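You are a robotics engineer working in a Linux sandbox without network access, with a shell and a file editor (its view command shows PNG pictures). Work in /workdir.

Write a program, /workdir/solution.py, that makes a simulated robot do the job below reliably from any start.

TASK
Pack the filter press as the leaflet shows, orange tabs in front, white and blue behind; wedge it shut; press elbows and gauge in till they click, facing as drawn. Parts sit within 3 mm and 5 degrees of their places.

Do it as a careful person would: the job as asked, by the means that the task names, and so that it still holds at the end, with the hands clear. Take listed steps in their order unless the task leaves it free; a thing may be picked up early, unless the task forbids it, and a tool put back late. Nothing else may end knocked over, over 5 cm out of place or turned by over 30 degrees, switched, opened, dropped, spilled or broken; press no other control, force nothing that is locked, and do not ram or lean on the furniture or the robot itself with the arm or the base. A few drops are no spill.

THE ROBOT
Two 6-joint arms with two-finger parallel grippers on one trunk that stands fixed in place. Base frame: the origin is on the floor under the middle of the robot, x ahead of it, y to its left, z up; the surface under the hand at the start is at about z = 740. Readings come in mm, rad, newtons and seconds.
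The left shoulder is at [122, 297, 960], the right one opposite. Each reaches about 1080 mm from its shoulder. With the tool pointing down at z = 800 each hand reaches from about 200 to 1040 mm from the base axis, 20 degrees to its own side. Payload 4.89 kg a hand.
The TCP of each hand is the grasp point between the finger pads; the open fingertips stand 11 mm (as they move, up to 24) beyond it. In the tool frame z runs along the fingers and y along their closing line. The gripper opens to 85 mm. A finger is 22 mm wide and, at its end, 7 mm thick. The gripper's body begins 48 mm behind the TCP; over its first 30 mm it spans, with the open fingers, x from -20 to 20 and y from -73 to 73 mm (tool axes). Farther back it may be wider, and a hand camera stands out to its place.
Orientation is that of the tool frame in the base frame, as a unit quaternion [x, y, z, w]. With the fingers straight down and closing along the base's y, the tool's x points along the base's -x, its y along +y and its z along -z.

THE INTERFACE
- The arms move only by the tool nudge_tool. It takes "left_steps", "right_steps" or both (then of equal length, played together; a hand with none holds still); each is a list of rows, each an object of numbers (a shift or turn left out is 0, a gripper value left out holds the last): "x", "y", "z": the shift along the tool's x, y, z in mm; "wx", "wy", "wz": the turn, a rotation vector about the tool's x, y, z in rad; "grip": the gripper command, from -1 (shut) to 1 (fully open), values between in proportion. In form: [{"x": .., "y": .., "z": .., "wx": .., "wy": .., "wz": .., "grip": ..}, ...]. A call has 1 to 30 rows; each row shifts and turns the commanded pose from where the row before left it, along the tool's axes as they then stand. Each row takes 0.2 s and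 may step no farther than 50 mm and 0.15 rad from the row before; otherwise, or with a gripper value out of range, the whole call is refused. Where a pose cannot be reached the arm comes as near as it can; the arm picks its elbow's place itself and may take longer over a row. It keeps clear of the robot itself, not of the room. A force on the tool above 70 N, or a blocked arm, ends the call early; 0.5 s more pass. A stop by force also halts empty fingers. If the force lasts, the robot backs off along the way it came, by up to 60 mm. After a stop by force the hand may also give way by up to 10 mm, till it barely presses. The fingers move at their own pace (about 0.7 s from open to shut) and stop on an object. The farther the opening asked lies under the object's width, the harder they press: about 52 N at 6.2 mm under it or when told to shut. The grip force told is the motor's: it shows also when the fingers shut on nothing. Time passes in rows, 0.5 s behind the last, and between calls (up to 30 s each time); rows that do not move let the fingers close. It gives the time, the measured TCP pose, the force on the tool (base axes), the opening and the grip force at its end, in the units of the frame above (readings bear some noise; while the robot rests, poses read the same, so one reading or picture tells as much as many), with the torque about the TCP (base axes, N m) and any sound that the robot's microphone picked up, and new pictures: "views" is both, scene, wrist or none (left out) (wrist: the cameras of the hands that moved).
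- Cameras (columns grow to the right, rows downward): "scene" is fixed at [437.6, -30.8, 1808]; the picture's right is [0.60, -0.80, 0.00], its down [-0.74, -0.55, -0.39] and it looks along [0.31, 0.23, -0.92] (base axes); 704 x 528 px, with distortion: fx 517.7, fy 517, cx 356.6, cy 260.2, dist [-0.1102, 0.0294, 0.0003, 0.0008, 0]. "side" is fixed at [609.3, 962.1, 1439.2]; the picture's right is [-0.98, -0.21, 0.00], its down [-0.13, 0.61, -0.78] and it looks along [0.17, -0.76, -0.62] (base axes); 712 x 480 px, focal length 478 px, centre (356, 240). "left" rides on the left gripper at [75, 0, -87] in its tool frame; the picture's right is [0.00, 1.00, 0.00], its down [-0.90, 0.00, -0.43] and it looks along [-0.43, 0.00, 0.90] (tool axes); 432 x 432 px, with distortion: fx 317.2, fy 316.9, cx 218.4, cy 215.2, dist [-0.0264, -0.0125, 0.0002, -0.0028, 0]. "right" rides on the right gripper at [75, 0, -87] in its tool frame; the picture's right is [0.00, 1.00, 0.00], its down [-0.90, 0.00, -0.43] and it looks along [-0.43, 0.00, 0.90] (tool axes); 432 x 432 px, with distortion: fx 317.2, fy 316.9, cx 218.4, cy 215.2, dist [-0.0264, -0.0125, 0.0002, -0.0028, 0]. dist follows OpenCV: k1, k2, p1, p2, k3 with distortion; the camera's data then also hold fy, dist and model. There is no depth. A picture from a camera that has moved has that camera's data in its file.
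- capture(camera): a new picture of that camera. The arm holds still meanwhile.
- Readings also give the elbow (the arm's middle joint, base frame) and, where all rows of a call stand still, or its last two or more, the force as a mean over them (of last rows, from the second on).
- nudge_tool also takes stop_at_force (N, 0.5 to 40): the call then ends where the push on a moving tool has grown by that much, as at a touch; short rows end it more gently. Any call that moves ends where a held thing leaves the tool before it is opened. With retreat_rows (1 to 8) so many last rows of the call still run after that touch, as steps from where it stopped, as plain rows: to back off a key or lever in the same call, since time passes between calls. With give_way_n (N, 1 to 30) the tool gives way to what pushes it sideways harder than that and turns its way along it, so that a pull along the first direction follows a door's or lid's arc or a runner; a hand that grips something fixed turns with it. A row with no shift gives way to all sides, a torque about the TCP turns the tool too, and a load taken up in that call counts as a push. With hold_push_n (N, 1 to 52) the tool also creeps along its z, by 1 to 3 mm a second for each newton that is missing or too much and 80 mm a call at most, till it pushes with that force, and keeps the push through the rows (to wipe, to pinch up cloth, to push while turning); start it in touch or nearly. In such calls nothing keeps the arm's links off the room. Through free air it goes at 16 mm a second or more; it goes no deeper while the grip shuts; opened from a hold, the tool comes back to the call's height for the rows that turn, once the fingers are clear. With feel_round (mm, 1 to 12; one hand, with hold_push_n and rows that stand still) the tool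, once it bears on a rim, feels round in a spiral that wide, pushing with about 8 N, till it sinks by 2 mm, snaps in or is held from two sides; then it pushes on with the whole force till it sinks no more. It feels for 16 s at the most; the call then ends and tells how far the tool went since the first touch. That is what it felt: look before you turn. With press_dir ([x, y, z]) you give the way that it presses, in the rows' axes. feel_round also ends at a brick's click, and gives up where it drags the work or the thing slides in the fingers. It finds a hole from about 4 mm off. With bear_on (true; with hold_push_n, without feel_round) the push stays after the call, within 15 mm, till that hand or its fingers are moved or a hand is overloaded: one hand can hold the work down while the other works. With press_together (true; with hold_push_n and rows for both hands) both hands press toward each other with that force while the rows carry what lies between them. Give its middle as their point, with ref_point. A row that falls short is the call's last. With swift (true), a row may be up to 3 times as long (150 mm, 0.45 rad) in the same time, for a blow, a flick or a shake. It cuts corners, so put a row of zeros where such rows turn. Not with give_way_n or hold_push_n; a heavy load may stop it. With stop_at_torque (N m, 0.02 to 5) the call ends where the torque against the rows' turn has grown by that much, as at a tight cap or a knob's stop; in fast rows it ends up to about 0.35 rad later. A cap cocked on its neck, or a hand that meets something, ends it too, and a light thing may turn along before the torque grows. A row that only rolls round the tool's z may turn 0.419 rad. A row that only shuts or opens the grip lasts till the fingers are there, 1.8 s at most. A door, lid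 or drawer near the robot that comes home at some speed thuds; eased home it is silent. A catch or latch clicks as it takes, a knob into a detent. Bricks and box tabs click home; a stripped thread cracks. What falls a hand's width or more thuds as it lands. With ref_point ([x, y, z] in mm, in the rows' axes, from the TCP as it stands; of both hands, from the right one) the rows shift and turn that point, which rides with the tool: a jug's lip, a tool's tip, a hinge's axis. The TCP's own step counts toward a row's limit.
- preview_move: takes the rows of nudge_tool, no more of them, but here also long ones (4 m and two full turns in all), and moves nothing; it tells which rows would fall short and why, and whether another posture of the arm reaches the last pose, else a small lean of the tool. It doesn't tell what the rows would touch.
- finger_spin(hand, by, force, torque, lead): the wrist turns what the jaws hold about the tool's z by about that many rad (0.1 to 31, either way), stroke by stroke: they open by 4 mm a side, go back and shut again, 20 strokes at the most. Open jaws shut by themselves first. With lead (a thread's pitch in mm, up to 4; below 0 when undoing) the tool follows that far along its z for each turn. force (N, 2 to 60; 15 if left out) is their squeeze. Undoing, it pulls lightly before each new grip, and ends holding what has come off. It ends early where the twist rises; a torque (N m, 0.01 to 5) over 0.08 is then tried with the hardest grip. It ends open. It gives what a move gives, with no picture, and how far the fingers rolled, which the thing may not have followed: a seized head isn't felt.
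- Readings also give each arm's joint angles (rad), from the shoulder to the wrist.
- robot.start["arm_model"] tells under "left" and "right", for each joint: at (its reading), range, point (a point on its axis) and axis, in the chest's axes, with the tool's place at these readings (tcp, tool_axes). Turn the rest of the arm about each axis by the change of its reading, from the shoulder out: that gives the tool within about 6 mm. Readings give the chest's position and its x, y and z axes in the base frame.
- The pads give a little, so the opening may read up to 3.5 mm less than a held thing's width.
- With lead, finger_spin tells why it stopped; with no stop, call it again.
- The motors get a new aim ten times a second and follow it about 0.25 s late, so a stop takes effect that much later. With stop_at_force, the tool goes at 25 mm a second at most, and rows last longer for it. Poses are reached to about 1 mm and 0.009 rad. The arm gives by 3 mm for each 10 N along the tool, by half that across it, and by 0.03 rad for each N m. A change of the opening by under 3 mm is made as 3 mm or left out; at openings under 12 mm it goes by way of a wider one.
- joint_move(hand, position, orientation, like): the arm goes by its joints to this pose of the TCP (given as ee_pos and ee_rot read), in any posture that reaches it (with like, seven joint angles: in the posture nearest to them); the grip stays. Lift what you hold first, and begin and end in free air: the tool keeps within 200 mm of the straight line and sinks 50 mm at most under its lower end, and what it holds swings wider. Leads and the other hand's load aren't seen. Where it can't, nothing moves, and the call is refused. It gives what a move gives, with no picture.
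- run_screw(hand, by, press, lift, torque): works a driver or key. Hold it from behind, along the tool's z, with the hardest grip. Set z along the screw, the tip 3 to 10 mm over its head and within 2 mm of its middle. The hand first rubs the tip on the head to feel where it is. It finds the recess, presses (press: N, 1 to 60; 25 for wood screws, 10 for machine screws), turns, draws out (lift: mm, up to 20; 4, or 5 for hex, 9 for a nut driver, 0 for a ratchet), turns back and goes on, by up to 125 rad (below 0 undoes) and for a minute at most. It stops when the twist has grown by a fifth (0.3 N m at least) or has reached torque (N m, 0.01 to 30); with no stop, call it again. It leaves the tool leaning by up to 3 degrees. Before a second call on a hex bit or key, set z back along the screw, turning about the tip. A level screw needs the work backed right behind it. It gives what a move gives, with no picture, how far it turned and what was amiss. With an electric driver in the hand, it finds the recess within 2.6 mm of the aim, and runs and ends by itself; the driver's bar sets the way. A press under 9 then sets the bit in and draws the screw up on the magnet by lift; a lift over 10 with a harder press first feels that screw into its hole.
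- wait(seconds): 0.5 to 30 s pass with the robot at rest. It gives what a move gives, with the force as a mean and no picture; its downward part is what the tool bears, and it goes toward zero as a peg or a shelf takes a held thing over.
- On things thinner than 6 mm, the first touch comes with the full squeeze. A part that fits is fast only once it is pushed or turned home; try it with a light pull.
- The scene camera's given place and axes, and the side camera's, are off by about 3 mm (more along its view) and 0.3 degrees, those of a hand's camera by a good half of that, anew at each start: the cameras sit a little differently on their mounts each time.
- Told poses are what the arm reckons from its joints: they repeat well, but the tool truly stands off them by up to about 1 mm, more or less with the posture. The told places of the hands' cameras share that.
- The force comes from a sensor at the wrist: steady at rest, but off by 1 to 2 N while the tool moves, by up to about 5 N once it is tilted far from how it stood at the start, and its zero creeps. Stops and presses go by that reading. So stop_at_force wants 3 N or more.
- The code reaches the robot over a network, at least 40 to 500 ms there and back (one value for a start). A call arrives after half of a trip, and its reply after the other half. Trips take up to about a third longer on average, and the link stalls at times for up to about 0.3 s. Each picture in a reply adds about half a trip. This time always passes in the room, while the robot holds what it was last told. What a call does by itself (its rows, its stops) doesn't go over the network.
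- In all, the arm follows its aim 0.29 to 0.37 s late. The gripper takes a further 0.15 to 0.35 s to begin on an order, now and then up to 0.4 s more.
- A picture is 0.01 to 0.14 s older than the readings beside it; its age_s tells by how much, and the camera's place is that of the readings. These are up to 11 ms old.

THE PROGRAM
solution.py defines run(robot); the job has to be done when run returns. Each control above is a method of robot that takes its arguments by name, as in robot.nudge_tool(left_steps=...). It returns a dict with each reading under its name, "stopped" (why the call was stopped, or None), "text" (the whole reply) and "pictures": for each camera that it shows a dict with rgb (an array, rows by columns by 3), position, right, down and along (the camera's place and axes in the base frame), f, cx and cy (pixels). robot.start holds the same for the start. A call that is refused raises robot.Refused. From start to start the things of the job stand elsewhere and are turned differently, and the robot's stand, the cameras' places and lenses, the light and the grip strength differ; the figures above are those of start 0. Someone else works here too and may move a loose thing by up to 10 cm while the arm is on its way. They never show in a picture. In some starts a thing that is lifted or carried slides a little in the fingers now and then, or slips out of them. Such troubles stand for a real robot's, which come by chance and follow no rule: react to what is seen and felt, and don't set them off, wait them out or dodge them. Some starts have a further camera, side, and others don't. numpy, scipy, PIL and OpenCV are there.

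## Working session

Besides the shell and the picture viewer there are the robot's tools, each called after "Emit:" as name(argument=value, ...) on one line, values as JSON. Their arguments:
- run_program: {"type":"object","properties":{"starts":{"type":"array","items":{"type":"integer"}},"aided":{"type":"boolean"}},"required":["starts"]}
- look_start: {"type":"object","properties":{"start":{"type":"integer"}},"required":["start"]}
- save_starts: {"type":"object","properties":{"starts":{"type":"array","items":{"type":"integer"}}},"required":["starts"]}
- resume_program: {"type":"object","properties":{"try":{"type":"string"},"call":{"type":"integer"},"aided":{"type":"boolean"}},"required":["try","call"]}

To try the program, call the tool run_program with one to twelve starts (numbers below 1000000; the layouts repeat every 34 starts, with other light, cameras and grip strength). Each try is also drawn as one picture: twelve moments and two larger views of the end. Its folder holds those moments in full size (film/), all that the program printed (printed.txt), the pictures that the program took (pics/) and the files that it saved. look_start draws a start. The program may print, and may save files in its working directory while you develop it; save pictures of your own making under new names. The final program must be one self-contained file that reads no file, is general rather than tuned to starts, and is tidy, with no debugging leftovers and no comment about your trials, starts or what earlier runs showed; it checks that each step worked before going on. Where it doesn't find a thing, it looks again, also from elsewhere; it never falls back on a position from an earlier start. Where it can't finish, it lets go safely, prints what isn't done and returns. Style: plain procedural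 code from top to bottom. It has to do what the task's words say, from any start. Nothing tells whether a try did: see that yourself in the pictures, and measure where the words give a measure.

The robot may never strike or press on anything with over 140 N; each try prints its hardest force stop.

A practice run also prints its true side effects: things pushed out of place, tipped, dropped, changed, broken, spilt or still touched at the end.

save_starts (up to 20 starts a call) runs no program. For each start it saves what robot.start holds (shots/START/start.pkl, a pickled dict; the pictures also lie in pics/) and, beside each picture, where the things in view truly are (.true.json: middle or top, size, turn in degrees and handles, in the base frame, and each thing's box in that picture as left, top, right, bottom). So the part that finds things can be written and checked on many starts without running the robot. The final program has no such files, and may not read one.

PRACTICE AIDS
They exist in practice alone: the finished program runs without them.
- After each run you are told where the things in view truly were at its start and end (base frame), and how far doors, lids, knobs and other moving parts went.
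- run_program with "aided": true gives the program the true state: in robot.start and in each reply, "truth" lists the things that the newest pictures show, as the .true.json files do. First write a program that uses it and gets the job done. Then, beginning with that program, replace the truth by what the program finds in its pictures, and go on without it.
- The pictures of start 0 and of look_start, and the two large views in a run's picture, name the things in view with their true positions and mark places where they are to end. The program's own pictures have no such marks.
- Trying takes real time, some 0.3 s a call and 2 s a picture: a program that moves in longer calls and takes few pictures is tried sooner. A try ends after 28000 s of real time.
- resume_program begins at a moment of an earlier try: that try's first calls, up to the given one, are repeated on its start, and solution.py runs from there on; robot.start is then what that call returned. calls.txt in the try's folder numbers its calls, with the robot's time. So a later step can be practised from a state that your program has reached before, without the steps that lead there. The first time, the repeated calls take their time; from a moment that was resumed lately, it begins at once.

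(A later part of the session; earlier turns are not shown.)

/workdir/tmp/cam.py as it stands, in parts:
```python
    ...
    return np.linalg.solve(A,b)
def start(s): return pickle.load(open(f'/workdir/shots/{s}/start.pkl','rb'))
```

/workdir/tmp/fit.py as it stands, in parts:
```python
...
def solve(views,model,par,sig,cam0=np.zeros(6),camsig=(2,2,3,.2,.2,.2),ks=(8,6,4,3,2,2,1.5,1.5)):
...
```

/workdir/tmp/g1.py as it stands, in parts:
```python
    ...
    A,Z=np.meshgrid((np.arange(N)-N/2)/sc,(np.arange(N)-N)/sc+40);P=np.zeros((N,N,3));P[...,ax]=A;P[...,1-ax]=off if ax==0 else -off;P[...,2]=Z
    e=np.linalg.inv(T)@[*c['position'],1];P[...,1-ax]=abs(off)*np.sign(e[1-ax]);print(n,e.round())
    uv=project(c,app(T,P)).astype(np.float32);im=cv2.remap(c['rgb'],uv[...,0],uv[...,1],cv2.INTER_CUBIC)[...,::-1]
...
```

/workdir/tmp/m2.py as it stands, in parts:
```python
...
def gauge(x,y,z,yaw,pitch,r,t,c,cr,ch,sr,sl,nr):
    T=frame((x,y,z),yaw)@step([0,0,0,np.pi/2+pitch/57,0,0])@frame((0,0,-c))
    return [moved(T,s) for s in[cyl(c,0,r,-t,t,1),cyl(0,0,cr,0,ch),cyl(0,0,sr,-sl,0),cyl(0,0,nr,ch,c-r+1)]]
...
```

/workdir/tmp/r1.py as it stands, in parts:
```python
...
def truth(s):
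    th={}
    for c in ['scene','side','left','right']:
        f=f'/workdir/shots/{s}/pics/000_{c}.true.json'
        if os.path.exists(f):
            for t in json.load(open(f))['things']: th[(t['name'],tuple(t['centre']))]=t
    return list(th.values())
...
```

View /workdir/tmp/a.png

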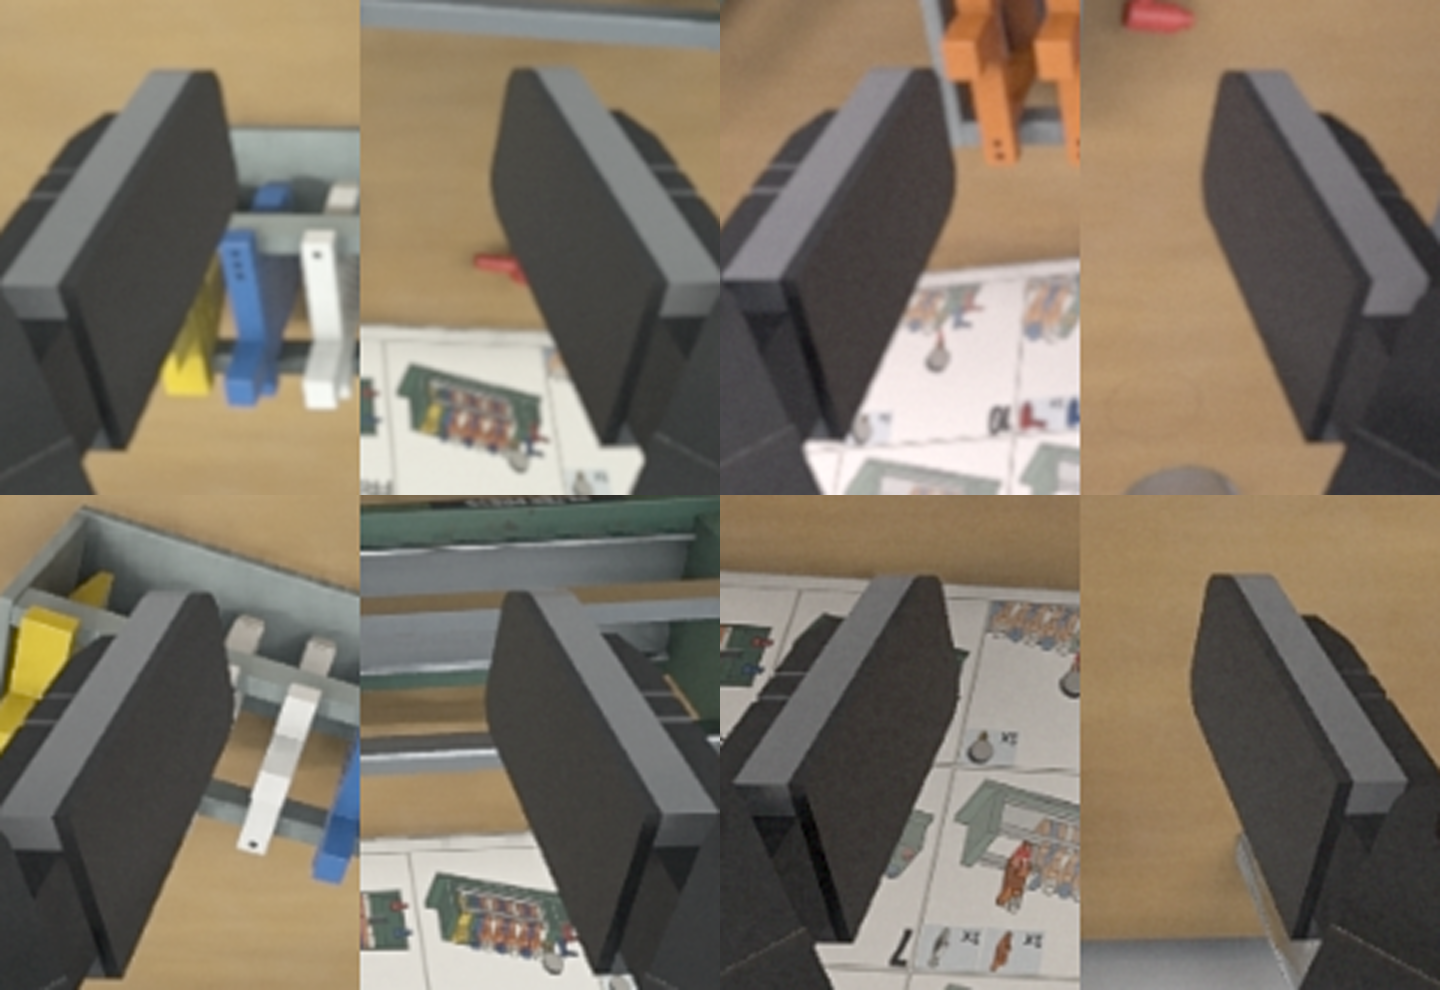

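```bash
mkdir -p /workdir/src; cd /workdir/src; cat > p1_geometry.py <<'E'
"""Pack the filter press, wedge it shut, and press in its elbows and its gauge.

Lengths are in mm, angles in degrees unless they are joint angles. Poses are 4 x 4 matrices.
A thing is a dict with a kind, a shape and a pose; a shape is a set of coloured convex solids.
The shapes serve for finding things in pictures and for keeping the hands clear of them.
"""
import functools
import itertools

import cv2
import numpy as np
from numpy.linalg import inv, norm
from scipy.spatial import ConvexHull
from scipy.spatial.distance import cdist
from scipy.spatial.transform import Rotation

TABLE = 740.0
HANDS = ("left", "right")
OTHER = {"left": "right", "right": "left"}
X, Y, Z = np.eye(3)

# The leaflet: what goes where in the stand's frame (x from head to tail, y from front to back).
PACK = ["white plate", "orange frame", "blue plate", "orange frame"] * 2 + ["white plate", "orange frame", "blue plate"]
HEAD_FACE = -85.0
SEATS = [(kind, (HEAD_FACE + 7 + 14 * i, 0, 0)) for i, kind in enumerate(PACK)]
SEATS += [("follower", (78, 0, 0)), ("wedge", (98.5, 0, 0))]
SEATS += [("red elbow", (-137, -26, 71)), ("blue elbow", (-137, 26, 71)), ("gauge", (-97, 0, 106))]

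# Colour, thickness and the tab's place of all that hangs on the rails.
PLATES = {"white plate": ("white", 14, 20), "blue plate": ("blue", 14, 20), "orange frame": ("orange", 14, -20),
          "follower": ("green", 18, 0), "wedge": ("yellow", 22, 0)}
RACKS = {"frame rack": ["orange frame"] * 5 + ["follower"],
         "plate rack": ["white plate", "blue plate"] * 3 + ["wedge"]}
RACK_PITCH = 38.0

state = {}
world = []


class Trouble(Exception):
    """A step did not work."""


# ---------------------------------------------------------------- poses

def shift(offset):
    pose = np.eye(4)
    pose[:3, 3] = offset
    return pose


def turn(axis, degrees, about=(0, 0, 0)):
    pose = np.eye(4)
    pose[:3, :3] = cv2.Rodrigues(np.radians(degrees) * np.asarray(axis, float))[0]
    pose[:3, 3] = about - pose[:3, :3] @ about
    return pose


def unit(vector):
    return vector / (norm(vector, axis=-1, keepdims=True) + 1e-12)


def pointing(z, y, position):
    """The pose with these z and y axes."""
    pose = shift(position)
    pose[:3, :3] = np.column_stack([np.cross(y, z), y, z])
    return pose


def carry(pose, points):
    return np.asarray(points, float) @ pose[:3, :3].T + pose[:3, 3]


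def rotation_vector(pose):
    return Rotation.from_matrix(pose[..., :3, :3]).as_rotvec()


def apart(a, b, point=(0, 0, 0)):
    """Distance (at a point of the thing) and angle between two poses."""
    return norm(carry(a, point) - carry(b, point)), np.degrees(norm(rotation_vector(inv(a) @ b)))


def steps(start, goal, length=20.0, angle=6.0):
    """Poses along the straight way from start to goal, without the start."""
    distance, degrees = apart(start, goal)
    count = int(max(1, np.ceil(distance / length), np.ceil(degrees / angle)))
    axis = unit(rotation_vector(inv(start) @ goal))
    return [shift((goal - start)[:3, 3] * part) @ start @ turn(axis, degrees * part)
            for part in np.arange(1, count + 1) / count]


# ---------------------------------------------------------------- shapes

# How the materials look beside the table's wood: redness, yellowness, their spread, darkest, brightest.
COLOURS = {"wood": (0.115, 0.245, 0.045, 45, 215), "orange": (0.31, 0.44, 0.09, 35, 255),
           "red": (0.56, 0.06, 0.13, 25, 255), "blue": (-0.30, -0.30, 0.12, 20, 255),
           "green": (-0.20, 0.12, 0.07, 20, 140), "yellow": (0.08, 0.62, 0.10, 45, 255),
           "grey": (-0.04, 0.03, 0.045, 70, 185), "white": (0.0, 0.01, 0.05, 150, 255),
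           "black": (0.0, 0.0, 0.07, 0, 75)}
BLENDS = {"frame rack": ("orange", "green"), "plate rack": ("white", "blue", "yellow"),
          "brass": ("yellow", "orange"), "plain": ()}
CHANNELS = [*COLOURS, *BLENDS]


def prism(colour, corners, low, high, axis=2, smooth=False):
    """A convex outline in the two axes that follow the given one, drawn out along that axis."""
    corners = np.asarray(corners, float)
    return CHANNELS.index(colour), corners[ConvexHull(corners).vertices], low, high, axis, smooth


def box(colour, xs, ys, zs):
    return prism(colour, list(itertools.product(xs, ys)), *zs)


def circle(centre, radius, count):
    angles = (np.arange(count) + 0.5) * 2 * np.pi / count
    return centre + radius * np.column_stack([np.cos(angles), np.sin(angles)])


def cylinder(colour, centre, radius, low, high, axis=2):
    return prism(colour, circle(centre, radius, 24), low, high, axis, True)


def spread(low, high, spacing):
    count = max(1, round((high - low) / spacing))
    return low + (high - low) * (np.arange(count) + 0.5) / count


def sample_solid(solid, spacing):
    """Planes, edge samples (point, tangent, both normals) and skin samples (point, normal) of a solid."""
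    _, corners, low, high, axis, smooth = solid
    sides = np.roll(corners, -1, axis=0) - corners
    along = np.column_stack([unit(sides), np.zeros(len(sides))])
    normals = np.cross(along, Z)
    edges, sharp, skin = [], [], []
    for i, corner in enumerate(corners):
        spots = corner + np.outer(spread(0, norm(sides[i]), spacing), along[i, :2])
        rim = [[(*spot, z), along[i], normals[i], cap] for spot in spots for z, cap in ((low, -Z), (high, Z))]
        upright = [[(*corner, z), Z, normals[i], normals[i - 1]] for z in spread(low, high, spacing)]
        edges += rim + upright
        sharp += [True] * len(rim) + [not smooth] * len(upright)
        if not smooth or i % 2 == 0:
            skin += [[(*spot, z), normals[i]] for spot in spots for z in spread(low, high, spacing)]
    offsets = (normals[:, :2] * corners).sum(1)
    for spot in itertools.product(*(spread(a, b, spacing) for a, b in zip(corners.min(0), corners.max(0)))):
        if (normals[:, :2] @ spot < offsets).all():
            skin += [[(*spot, low), -Z], [(*spot, high), Z]]
    planes = np.column_stack([np.roll([*normals, -Z, Z], axis + 1, axis=1), -np.r_[offsets, -low, high]])
    points = [(*corner, z) for corner in corners for z in (low, high)]
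    edges, skin, points = (np.roll(rows, axis + 1, axis=-1) for rows in (edges, skin, points))
    return planes, edges, np.array(sharp), skin, points


def make_shape(solids, spacing):
    planes, edges, sharp, skin, corners = zip(*(sample_solid(solid, spacing) for solid in solids))
    edge_colour, skin_colour = (np.repeat([solid[0] for solid in solids], [len(rows) for rows in samples])
                                for samples in (edges, skin))
    shape = dict(planes=np.vstack(planes), first=np.cumsum([0] + [len(rows) for rows in planes[:-1]]))
    edges, sharp, skin, corners = (np.concatenate(rows) for rows in (edges, sharp, skin, corners))
    lean = 0.3 * (edges[:, 2] - edges[:, 3]) + 0.02 * (edges[:, 2] + edges[:, 3])
    real = (depth(shape, edges[:, 0] + lean) > 0) & (depth(shape, edges[:, 0] - lean + 0.04 * (edges[:, 2] + edges[:, 3])) > 0)
    bare = depth(shape, skin[:, 0] + 0.3 * skin[:, 1]) > 0
    shape.update(edges=edges[real], sharp=sharp[real], edge_colour=edge_colour[real], skin=skin[bare],
                 skin_colour=skin_colour[bare], low=corners.min(0), high=corners.max(0),
                 hull=np.vstack([corners, edges[real & sharp, 0]]), middle=(corners.min(0) + corners.max(0)) / 2)
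    return shape


def depth(shape, points):
    """How far the points lie outside a shape, at least."""
    return np.maximum.reduceat(points @ shape["planes"][:, :3].T + shape["planes"][:, 3], shape["first"], 1).min(1)


def plate_solids(kind):
    colour, thickness, tab = PLATES[kind]
    faces = (-thickness / 2, thickness / 2)
    solids = [box(colour, faces, (-52, 52), (85.5, 95)), box(colour, faces, (tab - 9, tab + 9), (95, 119))]
    if kind == "wedge":
        return solids + [prism(colour, [(85.5, -11), (85.5, 11), (60, -11), (60, 11), (35, -5), (35, 5)], -35, 35, 1),
                         prism(colour, [(-35, 35), (35, 35), (-28, 25), (28, 25)], -5, 5, 0)]
    return solids + [prism(colour, [(-35, 85.5), (35, 85.5), (-35, 35), (35, 35), (-28, 25), (28, 25)], *faces, 0)]


def rack_solids(kind):
    end = len(RACKS[kind]) * RACK_PITCH / 2
    solids = [box("grey", (-end, end), (-50, 50), (0, 6))]
    for side in (-1, 1):
        solids += [box("grey", (side * end, side * (end + 7)), (-50, 50), (0, 85)),
                   box("grey", (-end, end), (side * 38, side * 48), (70, 85))]
    return solids


def rack_slots(kind):
    return (np.arange(len(RACKS[kind])) - (len(RACKS[kind]) - 1) / 2) * RACK_PITCH


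@functools.cache
def shape_of(kind):
    if kind in PLATES:
        return make_shape(plate_solids(kind), 5)
    if kind in RACKS:
        return make_shape(rack_solids(kind), 9)
    if kind.startswith("full "):
        lugs = [box(kind[5:], (x - 7, x + 7), (-52, 52), (85.5, 95)) for x in rack_slots(kind[5:])]
        return make_shape(rack_solids(kind[5:]) + lugs, 9)
    if kind.endswith("elbow"):
        colour = kind.split()[0]
        return make_shape([cylinder(colour, (0, 0), 8.4, 0, 26.7), cylinder(colour, (0, 0), 4.9, -8.6, 0),
                           cylinder(colour, (0, 19), 4.2, -29.7, -6, 0)], 2.5)
    if kind == "gauge":
        return make_shape([cylinder("black", (35, 0), 21.7, -8, 8, 1), cylinder("brass", (0, 0), 3.5, 8.2, 14),
                           cylinder("brass", (0, 0), 8.5, 0, 8.2), cylinder("brass", (0, 0), 4.9, -8.6, 0)], 3)
    if kind == "stand":
        return make_shape([
            box("green", (-155, 155), (-57.5, 57.5), (0, 14.5)), box("green", (-109, -85), (-50, 50), (14.5, 96)),
            box("green", (110, 130), (-50, 50), (14.5, 95)), box("green", (-152, -109), (-41.5, 41.5), (14.5, 61)),
            box("plain", (-85, 110), (-48, -38), (70.5, 85.4)), box("plain", (-85, 110), (38, 48), (70.5, 85.4)),
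            box("plain", (-85, 110), (-44, 44), (14.5, 17)), cylinder("brass", (-97, 0), 9, 96, 106),
            cylinder("red", (-137, -26), 9, 61, 71), cylinder("blue", (-137, 26), 9, 61, 71)], 7)
    if kind == "bar":
        return make_shape([box("grey", (-93, 93), (-22, 22), (0, 17.5))], 7)
    return make_shape([prism("white", [(0, 0), (148.5, 257.2), (150.5, 256.2), (2, -1)], -210, 210, 0)], 20)


def new_thing(kind, pose=None):
    return dict(kind=kind, shape=shape_of(kind), pose=pose)


def middle(thing):
    return carry(thing["pose"], thing["shape"]["middle"])


def others(*things):
    """All located things but these."""
    return [thing for thing in world if thing["pose"] is not None and not any(thing is one for one in things)]


def fingertip(width):
    """How far the fingertips stand beyond the TCP."""
    return np.sqrt(57.5 ** 2 - (width / 2 - 5.7) ** 2) - 34.5


@functools.cache
def gripper_shape(width):
    tip, inner = fingertip(width), width / 2
    swing = np.arcsin(37 / 57.5) - np.arcsin((inner - 5.7) / 57.5)
    knuckle = np.array([inner + 7.5, tip - 44.5])
    heel = knuckle + (18, -6.5)
    crank = np.array([30.6 + 31.7 * np.cos(swing - 0.12), -85 + 31.7 * np.sin(swing - 0.12)])
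    solids = [box("black", (-20, 20), (-40, 40), (-96, -62)), cylinder("black", (0, 0), 41, -220, -84),
              box("black", (-56, -30), (-22, 22), (-120, -78))]
    for side in ((-1, 1), (1, 1)):
        def link(*joints):
            return np.vstack([circle(joint, 6.5, 8) for joint in joints]) * side
        back = [(inner + 7, tip - 5), (inner + 12, tip - 9), (inner + 15, tip - 40), (inner + 7, tip - 40)]
        solids += [box("black", (-11, 11), (side[0] * inner, side[0] * (inner + 7.2)), (tip - 37.5, tip)),
                   prism("black", np.multiply(back, side), -8, 8, 0),
                   prism("black", link(knuckle + (2, 8), heel), -8, 8, 0),
                   prism("black", link(knuckle, (13.2, -79)), -19.5, 19.5, 0),
                   prism("black", link(heel, crank), -12, 12, 0),
                   prism("black", link(crank, (30.6, -85)), -12, 12, 0)]
    return make_shape(solids, 12)


def gripper(pose, width):
    return dict(kind="gripper", shape=gripper_shape(round(min(max(width, 0), 85))), pose=pose)


E
cat > p2_vision.py <<'E'
# ---------------------------------------------------------------- pictures

def project(view, points):
    local = (points - view["pose"][:3, 3]) @ view["pose"][:3, :3]
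    x, y = (np.clip(local[..., i] / np.maximum(local[..., 2], 1), -1.3, 1.3) for i in (0, 1))
    k1, k2, p1, p2, k3 = view["dist"]
    r = x * x + y * y
    scale = 1 + r * (k1 + r * (k2 + r * k3))
    return np.stack([x * scale + 2 * p1 * x * y + p2 * (r + 2 * x * x),
                     y * scale + 2 * p2 * x * y + p1 * (r + 2 * y * y)], -1) * view["focal"] + view["centre"]


def colour_at(view, pixels, channel):
    """How well the pixels match a colour, 0 to 1; nothing matches outside the picture."""
    rows, columns = view["colours"].shape[:2]
    u, v = np.clip(pixels[..., 0] + 0.5, 0, columns - 1), np.clip(pixels[..., 1] + 0.5, 0, rows - 1)
    return view["colours"][v.astype(int), u.astype(int), channel]


def tints(rgb):
    red, green, blue = np.moveaxis(rgb, -1, 0)
    return (red - green) / (red + green + 15), (green - blue) / (green + blue + 15)


def wood_gain(rgb):
    """The gain for each channel that gives the table its usual colour."""
    pixels = cv2.blur(rgb, (5, 5))[::4, ::4].reshape(-1, 3).astype(float)
    tint = np.column_stack(tints(pixels))
    centre = np.array(COLOURS["wood"][:2])
    for reach in (0.13, 0.08, 0.05, 0.04):
        wooden = (norm(tint - centre, axis=1) < reach) & (pixels.mean(1) > 50)
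        if wooden.mean() < 0.03:
            return None
        centre = np.median(tint[wooden], axis=0)
    return np.array([185, 145, 85]) / np.percentile(pixels[wooden], 65, axis=0)


def make_view(picture, gain, hands=(), slack=0.3):
    """A picture with its camera, the colour of each pixel and the hands that may hide something in it."""
    rgb = cv2.GaussianBlur((picture["rgb"] * gain).astype(np.float32), (0, 0), 0.7)
    burnt = picture["rgb"].min(2) > 240
    rgb[burnt] = rgb[burnt].mean(1, keepdims=True)
    redness, yellowness = tints(rgb)
    light = rgb.mean(2)
    match = {name: np.exp(-((redness - a) ** 2 + (yellowness - b) ** 2 / 2) / (2 * width ** 2))
             * np.clip((light - dark) / 20 + 0.5, 0.02, 1) * np.clip((bright - light) / 20 + 0.5, bright == 255, 1)
             for name, (a, b, width, dark, bright) in COLOURS.items()}
    total = sum(match.values()) + 0.02
    channels = [sum((match[name] for name in BLENDS.get(channel, [channel])), 0 * total) / total for channel in CHANNELS]
    colours = np.pad(np.stack(channels, -1)[1:-1, 1:-1], ((1, 1), (1, 1), (0, 0)))
    return dict(pose=pointing(picture["along"], picture["down"], picture["position"]), colours=colours,
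                focal=np.array([picture["f"], picture.get("fy", picture["f"])]), centre=(picture["cx"], picture["cy"]),
                dist=picture.get("dist", np.zeros(5)), hands=list(hands), slack=slack,
                lab=cv2.cvtColor(np.clip(rgb / 300, 0, 1), cv2.COLOR_RGB2Lab))


def hidden(eye, points, things, grow=-0.3):
    """Which of the points lie behind or in one of the things."""
    behind = np.zeros(len(points), bool)
    for thing in things:
        shape, local = thing["shape"], inv(thing["pose"])
        origin = carry(local, eye)
        rays = carry(local, points) - origin + 1e-9
        walls = (shape["low"] - abs(grow) - origin) / rays, (shape["high"] + abs(grow) - origin) / rays
        near = np.minimum(*walls).max(1).clip(0) < np.maximum(*walls).min(1).clip(None, 1)
        near = np.flatnonzero(near & ~behind)
        if len(near):
            slope = rays[near] @ shape["planes"][:, :3].T + 1e-12
            cross = (grow - shape["planes"] @ np.r_[origin, 1]) / slope
            enter = np.maximum.reduceat(np.where(slope < 0, cross, 0), shape["first"], 1)
            leave = np.minimum.reduceat(np.where(slope > 0, cross, 1), shape["first"], 1)
            behind[near] = (enter.clip(0) < leave.clip(None, 1)).any(1)
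    return behind


def in_sight(view, points, group):
    pixels = project(view, points)
    seen = (pixels > 4).all(1) & (pixels < np.array(view["colours"].shape[1::-1]) - 5).all(1)
    eye = view["pose"][:3, 3]
    seen[seen] = ~hidden(eye, points[seen], group + others(*group) + view["hands"])
    return seen


def gather(group, samples, colours):
    """The edge or skin samples of some things in the base frame, and their colours."""
    rows = [thing["shape"][samples] @ thing["pose"][:3, :3].T for thing in group]
    for row, thing in zip(rows, group):
        row[:, 0] += thing["pose"][:3, 3]
    return np.concatenate(rows), np.concatenate([thing["shape"][colours] for thing in group])


def visible_skin(view, group):
    skin, colour = gather(group, "skin", "skin_colour")
    keep = (unit(view["pose"][:3, 3] - skin[:, 0]) * skin[:, 1]).sum(1) > 0.25
    keep &= colour != CHANNELS.index("plain")
    keep[keep] = in_sight(view, skin[keep, 0], group)
    return skin[keep, 0], colour[keep]


def visible_edges(view, group):
    """Points, tangents and colours of the edges in sight, and the way out of the outline where they lie on it."""
    edges, colour = gather(group, "edges", "edge_colour")
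    sight = unit(view["pose"][:3, 3] - edges[:, 0])
    facing = (edges[:, 2:] * sight[:, None]).sum(2) > 0
    outline = facing[:, 0] != facing[:, 1]
    keep = outline | (facing[:, 0] & np.concatenate([thing["shape"]["sharp"] for thing in group]))
    keep[keep] = in_sight(view, edges[keep, 0], group)
    outward = unit(np.cross(edges[:, 1], sight))
    outward *= (np.sign((outward * (edges[:, 2] + edges[:, 3])).sum(1)) * outline)[:, None]
    return edges[keep, 0], edges[keep, 1], colour[keep], outward[keep]


def find_edges(view, points, tangents, colour, reach):
    """For each edge sample: how far off the picture's edge lies, across which direction, and how clear it is."""
    pixels = project(view, points)
    along = unit(project(view, points + tangents) - pixels)
    across = along[:, ::-1] * (-1, 1)
    offsets = np.arange(-np.ceil(reach) - 2, np.ceil(reach) + 2.1, 0.5)
    line = pixels[:, None] + offsets[:, None] * across[:, None]
    profile = sum(cv2.remap(view["lab"], (line + i * along[:, None]).astype(np.float32), None, cv2.INTER_LINEAR,
                            borderMode=cv2.BORDER_REPLICATE) for i in (-1, 0, 1)) / 3
    slope = norm(profile[:, 2:] - profile[:, :-2], axis=2)
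    before, here, after = slope[:, 2:-4], slope[:, 3:-3], slope[:, 4:-2]
    match = colour_at(view, line, colour[:, None])
    own = np.maximum(match[:, :-8], match[:, 8:]) + abs(match[:, :-8] - match[:, 8:])
    merit = np.sqrt(here) * (here >= before) * (here > after) * (0.4 + own)
    merit *= np.exp(-0.5 * (offsets[4:-4] / (0.8 * reach)) ** 2)
    best = np.arange(len(points)), merit.argmax(1)
    before, here, after = before[best], here[best], after[best]
    gap = offsets[4:-4][best[1]] + np.clip(0.25 * (before - after) / np.minimum(before - 2 * here + after, -1e-6), -1, 1)
    return gap, across, np.clip((here - 0.8) / 3, 0, 1) * (merit[best] > 0)


def move_things(group, motion):
    for thing in group:
        thing["pose"] = motion @ thing["pose"]


def fit(group, views, freedom, axes=None, reaches=(7, 5, 3.5, 2.5, 2, 1.5, 1.5)):
    """Move the things as one, so that their edges lie on those in the views.

    freedom tells how far they may shift along and turn about the axes: by default the base's, in their middle.
    """
    axes = shift(middle(group[0])) if axes is None else axes
    prior = np.r_[freedom, np.repeat([view["slack"] for view in views], 2)] ** -2.0
    values, motion = np.zeros(len(prior)), np.eye(4)
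    for index, reach in enumerate(reaches):
        if index % 3 == 0:
            samples, sampled_at = [visible_edges(view, group) for view in views], motion
        since = motion @ inv(sampled_at)
        slopes, gaps, weights = [], [], []
        for i, (view, (points, tangents, colour, _)) in enumerate(zip(views, samples)):
            if len(points) == 0:
                continue
            sideways = view["pose"][:3, :2]
            points = carry(since, points) + sideways @ values[6 + 2 * i:8 + 2 * i]
            gap, across, weight = find_edges(view, points, tangents @ since[:3, :3].T, colour, reach)
            pull = np.stack([((project(view, points + 0.1 * axis) - project(view, points)) * across).sum(1)
                             for axis in (X, Y, Z)], 1) / 0.1
            slope = np.zeros((len(points), len(prior)))
            slope[:, :3] = pull @ axes[:3, :3]
            slope[:, 3:6] = np.radians(np.cross(points - carry(axes, values[:3]), pull)) @ axes[:3, :3]
            slope[:, 6 + 2 * i:8 + 2 * i] = pull @ sideways
            slopes.append(slope), gaps.append(gap), weights.append(weight)
        if not slopes:
            return
        slope, gap, weight = np.vstack(slopes), np.concatenate(gaps), np.concatenate(weights)
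        change = np.zeros(len(prior))
        for scale in (1.0, 0.6, 0.4, 0.3, 0.3, 0.3):
            trust = weight / (1 + ((gap - slope @ change) / (scale * reach)) ** 2) ** 2 / 4
            change = np.linalg.solve(slope.T * trust @ slope + np.diag(prior), slope.T @ (trust * gap) - prior * values)
        values += change
        before, motion = motion, axes @ shift(values[:3]) @ turn(values[3:6], 1) @ inv(axes)
        move_things(group, motion @ inv(before))


def agreement(group, views):
    """How well the views bear out the things' poses, 0 to 1, by their colours and by their outlines."""
    colours, edges = [], []
    for view in views:
        points, colour = visible_skin(view, group)
        colours += list(colour_at(view, project(view, points), colour))
        points, tangents, colour, outward = visible_edges(view, group)
        outline = outward.any(1)
        if outline.any():
            gap, _, weight = find_edges(view, points[outline], tangents[outline], colour[outline], 2.5)
            edges += list(weight * (abs(gap) < 1.3))
    return np.sqrt(np.mean(colours) * np.mean(edges)) if min(len(colours), len(edges)) >= 10 else 0.0


def colour_scores(view, group, offsets, blur):
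    """For each offset of the things: how well their colours fill their outline and end at it."""
    inside, colour = visible_skin(view, group)
    if len(inside) < 5:
        return np.zeros(len(offsets))
    weight = np.bincount(colour)[colour] ** -0.5
    score = colour_at(view, project(view, inside + offsets[:, None]), colour) @ (weight / weight.sum())
    points, _, colour, outward = visible_edges(view, group)
    eye = view["pose"][:3, 3]
    halo = points + outward * blur
    keep = outward.any(1) & ~hidden(eye, eye + 3 * (halo - eye), group)
    if keep.any():
        score -= 0.6 * colour_at(view, project(view, halo[keep] + offsets[:, None]), colour[keep]).mean(1)
    return score


def grid(reach, spacing, axes=(X, Y)):
    line = np.arange(-(reach // spacing), reach // spacing + 1) * spacing
    offsets = np.array(list(itertools.product(line, repeat=len(axes)))) @ np.array(axes)
    return offsets[norm(offsets, axis=1) <= reach * 1.1]


def hunt(group, views, motions, offsets, freedom, axes=None, tries=3):
    """Try the things at each motion and offset, fit the likeliest ones and keep the best. Returns its agreement."""
    poses = [thing["pose"] for thing in group]

    def put(motion):
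        for thing, pose in zip(group, poses):
            thing["pose"] = motion @ pose

    blur = 2 + np.sort(norm(offsets, axis=1))[1] / 2
    ranked = []
    for motion in motions:
        put(motion)
        scores = sum(colour_scores(view, group, offsets, blur) for view in views)
        ranked.append((scores.max(), shift(offsets[scores.argmax()]) @ motion))
    results = []
    for _, motion in sorted(ranked, key=lambda entry: -entry[0])[:tries]:
        put(motion)
        fit(group, views, freedom, axes)
        results.append((agreement(group, views), group[0]["pose"] @ inv(poses[0])))
    score, motion = max(results, key=lambda entry: entry[0])
    put(motion)
    return score


E
cd /workdir; cat > tmp/core.py <<'E'
import glob,pickle,json,os,time,sys
for _f in sorted(glob.glob('/workdir/src/p[0-9]_*.py')): exec(compile(open(_f).read(),_f,'exec'))
np.set_printoptions(precision=2,suppress=True,linewidth=160)
def start(s): return pickle.load(open(f'/workdir/shots/{s}/start.pkl','rb'))
def tool_of(r,h):
    T=shift(r[h+'_ee_pos']);T[:3,:3]=Rotation.from_quat(r[h+'_ee_rot']).as_matrix();return T
def overlay(view,rgb,group,sc=2,crop=None,text='',rot=True):
    im=np.ascontiguousarray(rgb[...,::-1]);uv=project(view,visible_edges(view,group)[0])
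    if crop:
        c=project(view,middle(group[0])[None])[0]
        o=np.clip(c-crop/2,0,np.array(im.shape[1::-1])-crop).astype(int);im=im[o[1]:o[1]+crop,o[0]:o[0]+crop];uv=uv-o
    im=cv2.resize(im,None,fx=sc,fy=sc,interpolation=cv2.INTER_CUBIC)
    for u in uv: cv2.circle(im,tuple(int(a) for a in np.round((u+.5)*sc-.5)),1,(255,0,255),-1)
    if rot and rgb.shape[0]==432: im=np.ascontiguousarray(im[::-1,::-1])
    return cv2.putText(im,text,(4,14),0,.5,(0,255,255),1)
def montage(ims,n,out='/workdir/tmp/a.png'):
    H=max(i.shape[0] for i in ims);W=max(i.shape[1] for i in ims)
    ims=[np.pad(i,((0,H-i.shape[0]),(0,W-i.shape[1]),(0,0))) for i in ims]
    while len(ims)%n: ims.append(ims[0]*0)
    cv2.imwrite(out,np.vstack([np.hstack(ims[i:i+n]) for i in range(0,len(ims),n)]))
def yaw_of(T): return np.degrees(np.arctan2(T[1,0],T[0,0]))
def truth(s):
    th={}
    for c in ['scene','side','left','right']:
        f=f'/workdir/shots/{s}/pics/000_{c}.true.json'
        if os.path.exists(f):
            for t in json.load(open(f))['things']: th[(t['name'],tuple(t['centre']))]=t
    return list(th.values())
E
cat > tmp/t1.py <<'E'
exec(open('/workdir/tmp/core.py').read())
ims=[]
for n in('k0','k2','k4','k6'):
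    x=pickle.load(open(f'runs/007_start0/{n}.pkl','rb'));r=x['last'];p=x['pic']
    h=max(HANDS,key=lambda h:norm(np.array(r[h+'_ee_pos'])-p['position']))
    v=make_view(p,np.ones(3));t0=time.time()
    g=[gripper(tool_of(r,k),r[k+'_width']) for k in HANDS];print(time.time()-t0,len(g[0]['shape']['hull']),len(g[0]['shape']['planes']))
    ims.append(overlay(v,(255*(p['rgb']/255.)**.6).astype(np.uint8),g,1.6))
montage(ims,2)
E
python3 tmp/t1.py
```

```text
0.0222475528717041 601 158
0.00010061264038085938 601 158
0.011075973510742188 601 158
0.01117086410522461 601 158
```

View /workdir/tmp/a.png

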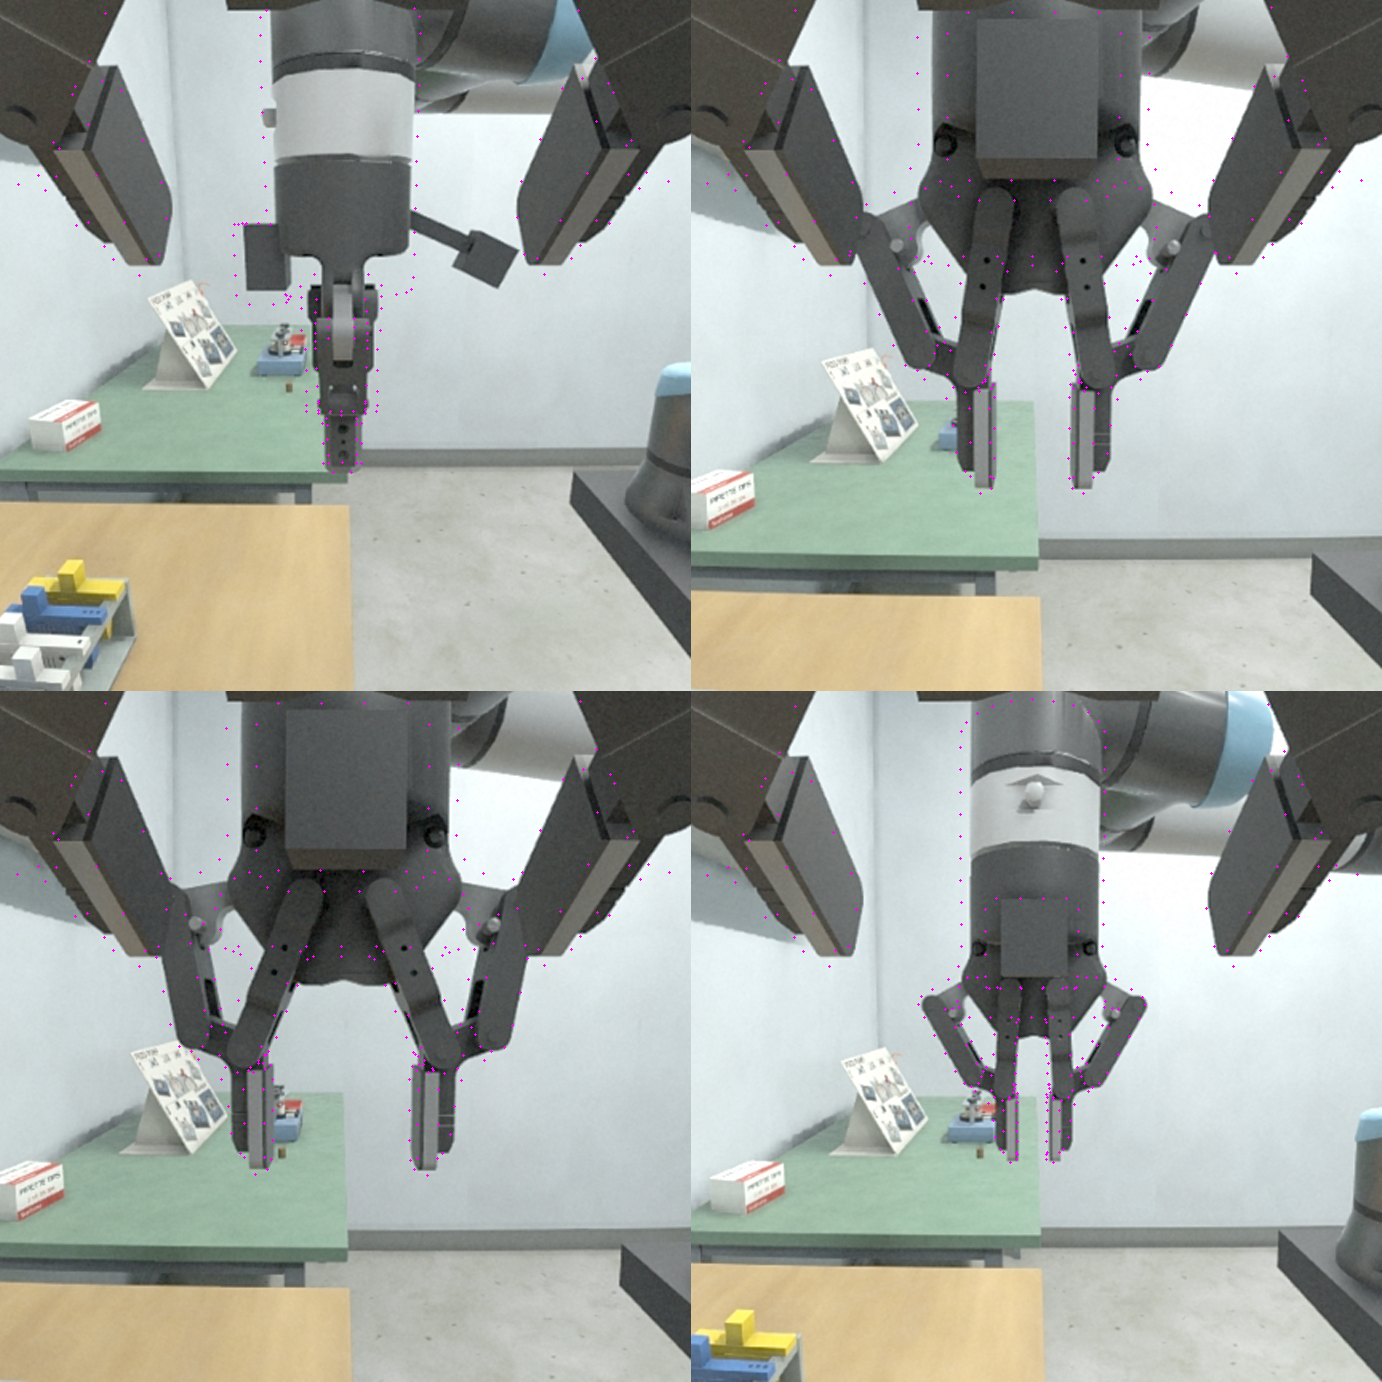

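```bash
cd /workdir; python3 - <<'E'
s=open('src/p1_geometry.py').read()
s=s.replace('''    solids = [box("black", (-20, 20), (-40, 40), (-96, -62)), cylinder("black", (0, 0), 41, -220, -84),
              box("black", (-56, -30), (-22, 22), (-120, -78))]
''','''    solids = [prism("black", [(-20, -48), (20, -48), (-43, -85), (43, -85), (-43, -98), (43, -98)], -18, 18, 0),
              prism("black", circle((0, 0), 42, 10), -220, -96), box("black", (-56, -30), (-21, 21), (-120, -79)),
              prism("black", [(-85, 91), (-98, 64), (-119, 74), (-106, 101), (-125, 38), (-112, 38)], -22, 22, 1)]
''')
s=s.replace('prism("black", link(knuckle, (13.2, -79)), -19.5, 19.5, 0)','prism("black", link(knuckle, (14, -81)), -18, 18, 0)')
open('src/p1_geometry.py','w').write(s)
E
cat > tmp/t2.py <<'E'
exec(open('/workdir/tmp/core.py').read())
def pads(p):
    yi,ym,yo,z0,z1,xa,xb,zc,xc=p
    so=[]
    for s in(-1,1):
        so+=[prism('plain',[(z0,xb),(z0,xa),(zc,xa),(z1,xa-xc),(z1,xb+xc),(zc,xb)],*sorted((s*yi,s*yo)),1),
             prism('plain',[(z0,0),(z0,xa),(zc,xa),(z1,xa-xc),(z1,0)],*sorted((s*ym,s*yo)),1)]
    return make_shape(so,2.5)
p=np.array([42.6,43.7,50,-28.3,9.2,11,-11,3,2])
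V=[]
for s in range(34):
    st=start(s)
    for h in HANDS:
        g=wood_gain(st['pictures'][h]['rgb']);v=make_view(st['pictures'][h],np.ones(3),slack=.01);v['pose']=inv(tool_of(st,h))@v['pose'];del v['colours'];v['rgb']=st['pictures'][h]['rgb'];V.append(v)
        v['colours']=np.zeros((432,432,len(CHANNELS)),np.uint8)
sh=pads(p);ims=[];M=[];acc=0
for i,v in enumerate(V):
    t=dict(kind='pads',shape=sh,pose=np.eye(4))
    fit([t],[v],(2,2,2.5,.2,.2,.2),v['pose'],(9,7,5,4,3,2,1.5,1.5))
    d=inv(v['pose'])@inv(t['pose'])@v['pose'];M.append(np.r_[d[:3,3],np.degrees(rotation_vector(d))])
    # rectify the plane x=11 into (y,z)
    yy,zz=np.meshgrid(np.arange(25,62,.08),np.arange(-38,16,.08));ims2=[]
    for sg in(-1,1):
        uv=project(v,carry(t['pose'],np.stack([yy*0+11,sg*yy,zz],-1))).astype(np.float32)
        ims2.append(cv2.remap(v['rgb'],uv,None,cv2.INTER_CUBIC).astype(float))
    acc=acc+np.hstack(ims2)
M=np.array(M);print(M.mean(0),np.median(M,0),M.std(0),abs(M).max(0))
im=np.ascontiguousarray((255*(acc/len(V)/255)**.7).astype(np.uint8)[...,::-1]);W=im.shape[1]//2
for y in range(25,62):
    for o in(0,W): cv2.line(im,(o+round((y-25)/.08),0),(o+round((y-25)/.08),8+8*(y%5==0)),(0,0,255),1)
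for z in range(-38,16): cv2.line(im,(0,round((z+38)/.08)),(8+8*(z%5==0),round((z+38)/.08)),(0,0,255),1)
cv2.imwrite('tmp/a.png',im)
a=acc.mean(2)/len(V);a=(a[:,:W]+a[:,W:])/2
row=a[int(23/.08):int(30/.08)].mean(0);g=abs(np.gradient(row));print('y edges',[round(25+.08*i,2) for i in range(1,W-1) if g[i]>g[i-1] and g[i]>=g[i+1] and g[i]>.6])
col=a[:,int(20/.08):int(23/.08)].mean(1);g=abs(np.gradient(col));print('z edges',[round(-38+.08*i,2) for i in range(1,len(g)-1) if g[i]>g[i-1] and g[i]>=g[i+1] and g[i]>.5])
E
python3 tmp/t2.py
```

```text
[ 0.05  0.39 -1.82 -0.02  0.    0.  ] [ 0.13  0.39 -1.98 -0.02  0.01 -0.  ] [0.8  0.86 1.41 0.02 0.02 0.02] [1.91 2.12 4.95 0.05 0.04 0.08]
y edges [31.96, 33.32, 34.68, 42.6, 44.84, 47.64, 49.96, 51.16, 53.56]
z edges [-31.76, -30.8, -29.92, -28.24, -27.28]
```

View /workdir/tmp/a.png

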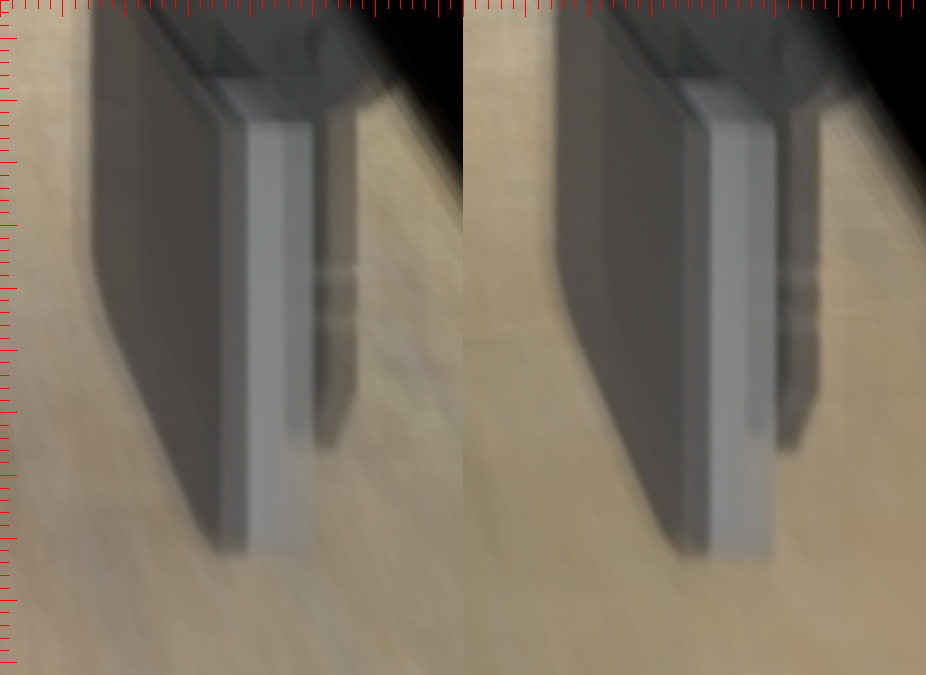

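```bash
cd /workdir; cat > tmp/t2.py <<'E'
exec(open('/workdir/tmp/core.py').read())
from scipy.optimize import minimize
V=[]
for s in range(34):
    st=start(s)
    for h in HANDS:
        v=make_view(st['pictures'][h],np.ones(3),slack=.01);v['pose']=inv(tool_of(st,h))@v['pose'];del v['colours'];v['rgb']=st['pictures'][h]['rgb']
        g=np.log(v.pop('lab')[...,0]+10);gx,gy=cv2.Sobel(g,-1,1,0),cv2.Sobel(g,-1,0,1);v['g']=np.minimum(np.hypot(gx,gy),.8);V.append(v)
def rect(v,d,key,res,ys=(29,56),zs=(-36,13)):
    yy,zz=np.meshgrid(np.arange(*ys,res),np.arange(*zs,res))
    return np.hstack([cv2.remap(v[key],project(v,np.stack([yy*0+11,sg*yy,zz],-1)-v['pose'][:3,:3]@d).astype(np.float32),None,cv2.INTER_LINEAR).astype(np.float32) for sg in(-1,1)])
D=np.zeros((68,3));tpl=rect(V[2],D[0],'g',.3)
for it,bl in enumerate((3,2,1,.7)):
    T=cv2.GaussianBlur(tpl,(0,0),bl);T-=T.mean()
    for i,v in enumerate(V):
        f=lambda d:-(rect(v,d,'g',.3)*T).sum()/np.sqrt(((rect(v,d,'g',.3))**2).sum())
        D[i]=minimize(f,D[i] if it>1 else D.mean(0),method='Nelder-Mead',options=dict(initial_simplex=(D[i] if it>1 else D.mean(0))+np.vstack([np.zeros(3),np.eye(3)*.7]),xatol=.02,fatol=1e-3)).x
    D-=D.mean(0);tpl=np.mean([rect(v,d,'g',.3) for v,d in zip(V,D)],0);print(D.std(0),abs(D).max(0))
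np.save('tmp/D.npy',D)
acc=np.mean([rect(v,d,'rgb',.08,(25,62),(-38,16)) for v,d in zip(V,D)],0)
im=np.ascontiguousarray((255*(acc/255)**.7).astype(np.uint8)[...,::-1]);W=im.shape[1]//2
for y in range(25,62):
    for o in(0,W): cv2.line(im,(o+round((y-25)/.08),0),(o+round((y-25)/.08),8+8*(y%5==0)),(0,0,255),1)
for z in range(-38,16): cv2.line(im,(0,round((z+38)/.08)),(8+8*(z%5==0),round((z+38)/.08)),(0,0,255),1)
cv2.imwrite('tmp/a.png',im)
for a in(acc.mean(2)[:,:W],acc.mean(2)[:,W:]):
  row=a[int(14/.08):int(17/.08)].mean(0);g=abs(np.gradient(row));print('y edges',[round(25+.08*i,2) for i in range(1,W-1) if g[i]>g[i-1] and g[i]>=g[i+1] and g[i]>.6])
  for y0,y1 in((17.6,18.6),(20,23)):
    col=a[:,int(y0/.08):int(y1/.08)].mean(1);g=abs(np.gradient(col));print('z edges',[round(-38+.08*i,2) for i in range(1,len(g)-1) if g[i]>g[i-1] and g[i]>=g[i+1] and g[i]>.5])
print(V[0]['pose'])
E
python3 tmp/t2.py
```

```text
[1.25 1.03 1.99] [3.16 2.61 4.67]
[1.19 1.02 1.77] [3.04 2.62 4.03]
[1.19 1.02 1.77] [3.03 2.64 4.01]
[1.19 1.02 1.78] [3.04 2.63 4.  ]
y edges [27.56, 31.96, 44.28, 49.4, 53.0, 57.56, 59.08, 59.96, 60.52, 61.24]
z edges [-33.2, -33.04, -29.84, -27.92, -26.32, 7.76]
z edges [-29.76, -28.24, -26.32, 7.44]
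y edges [31.8, 44.12, 49.24, 52.84, 56.12, 56.84, 57.48, 59.56, 59.96]
z edges [-32.8, -29.76, -27.52, -26.24, 7.84]
z edges [-29.68, -28.08, -26.24, 8.0]
[[  0.    -0.9   -0.43  75.2 ]
 [  1.     0.     0.    -0.2 ]
 [ -0.    -0.43   0.9  -87.3 ]
 [  0.     0.     0.     1.  ]]
```

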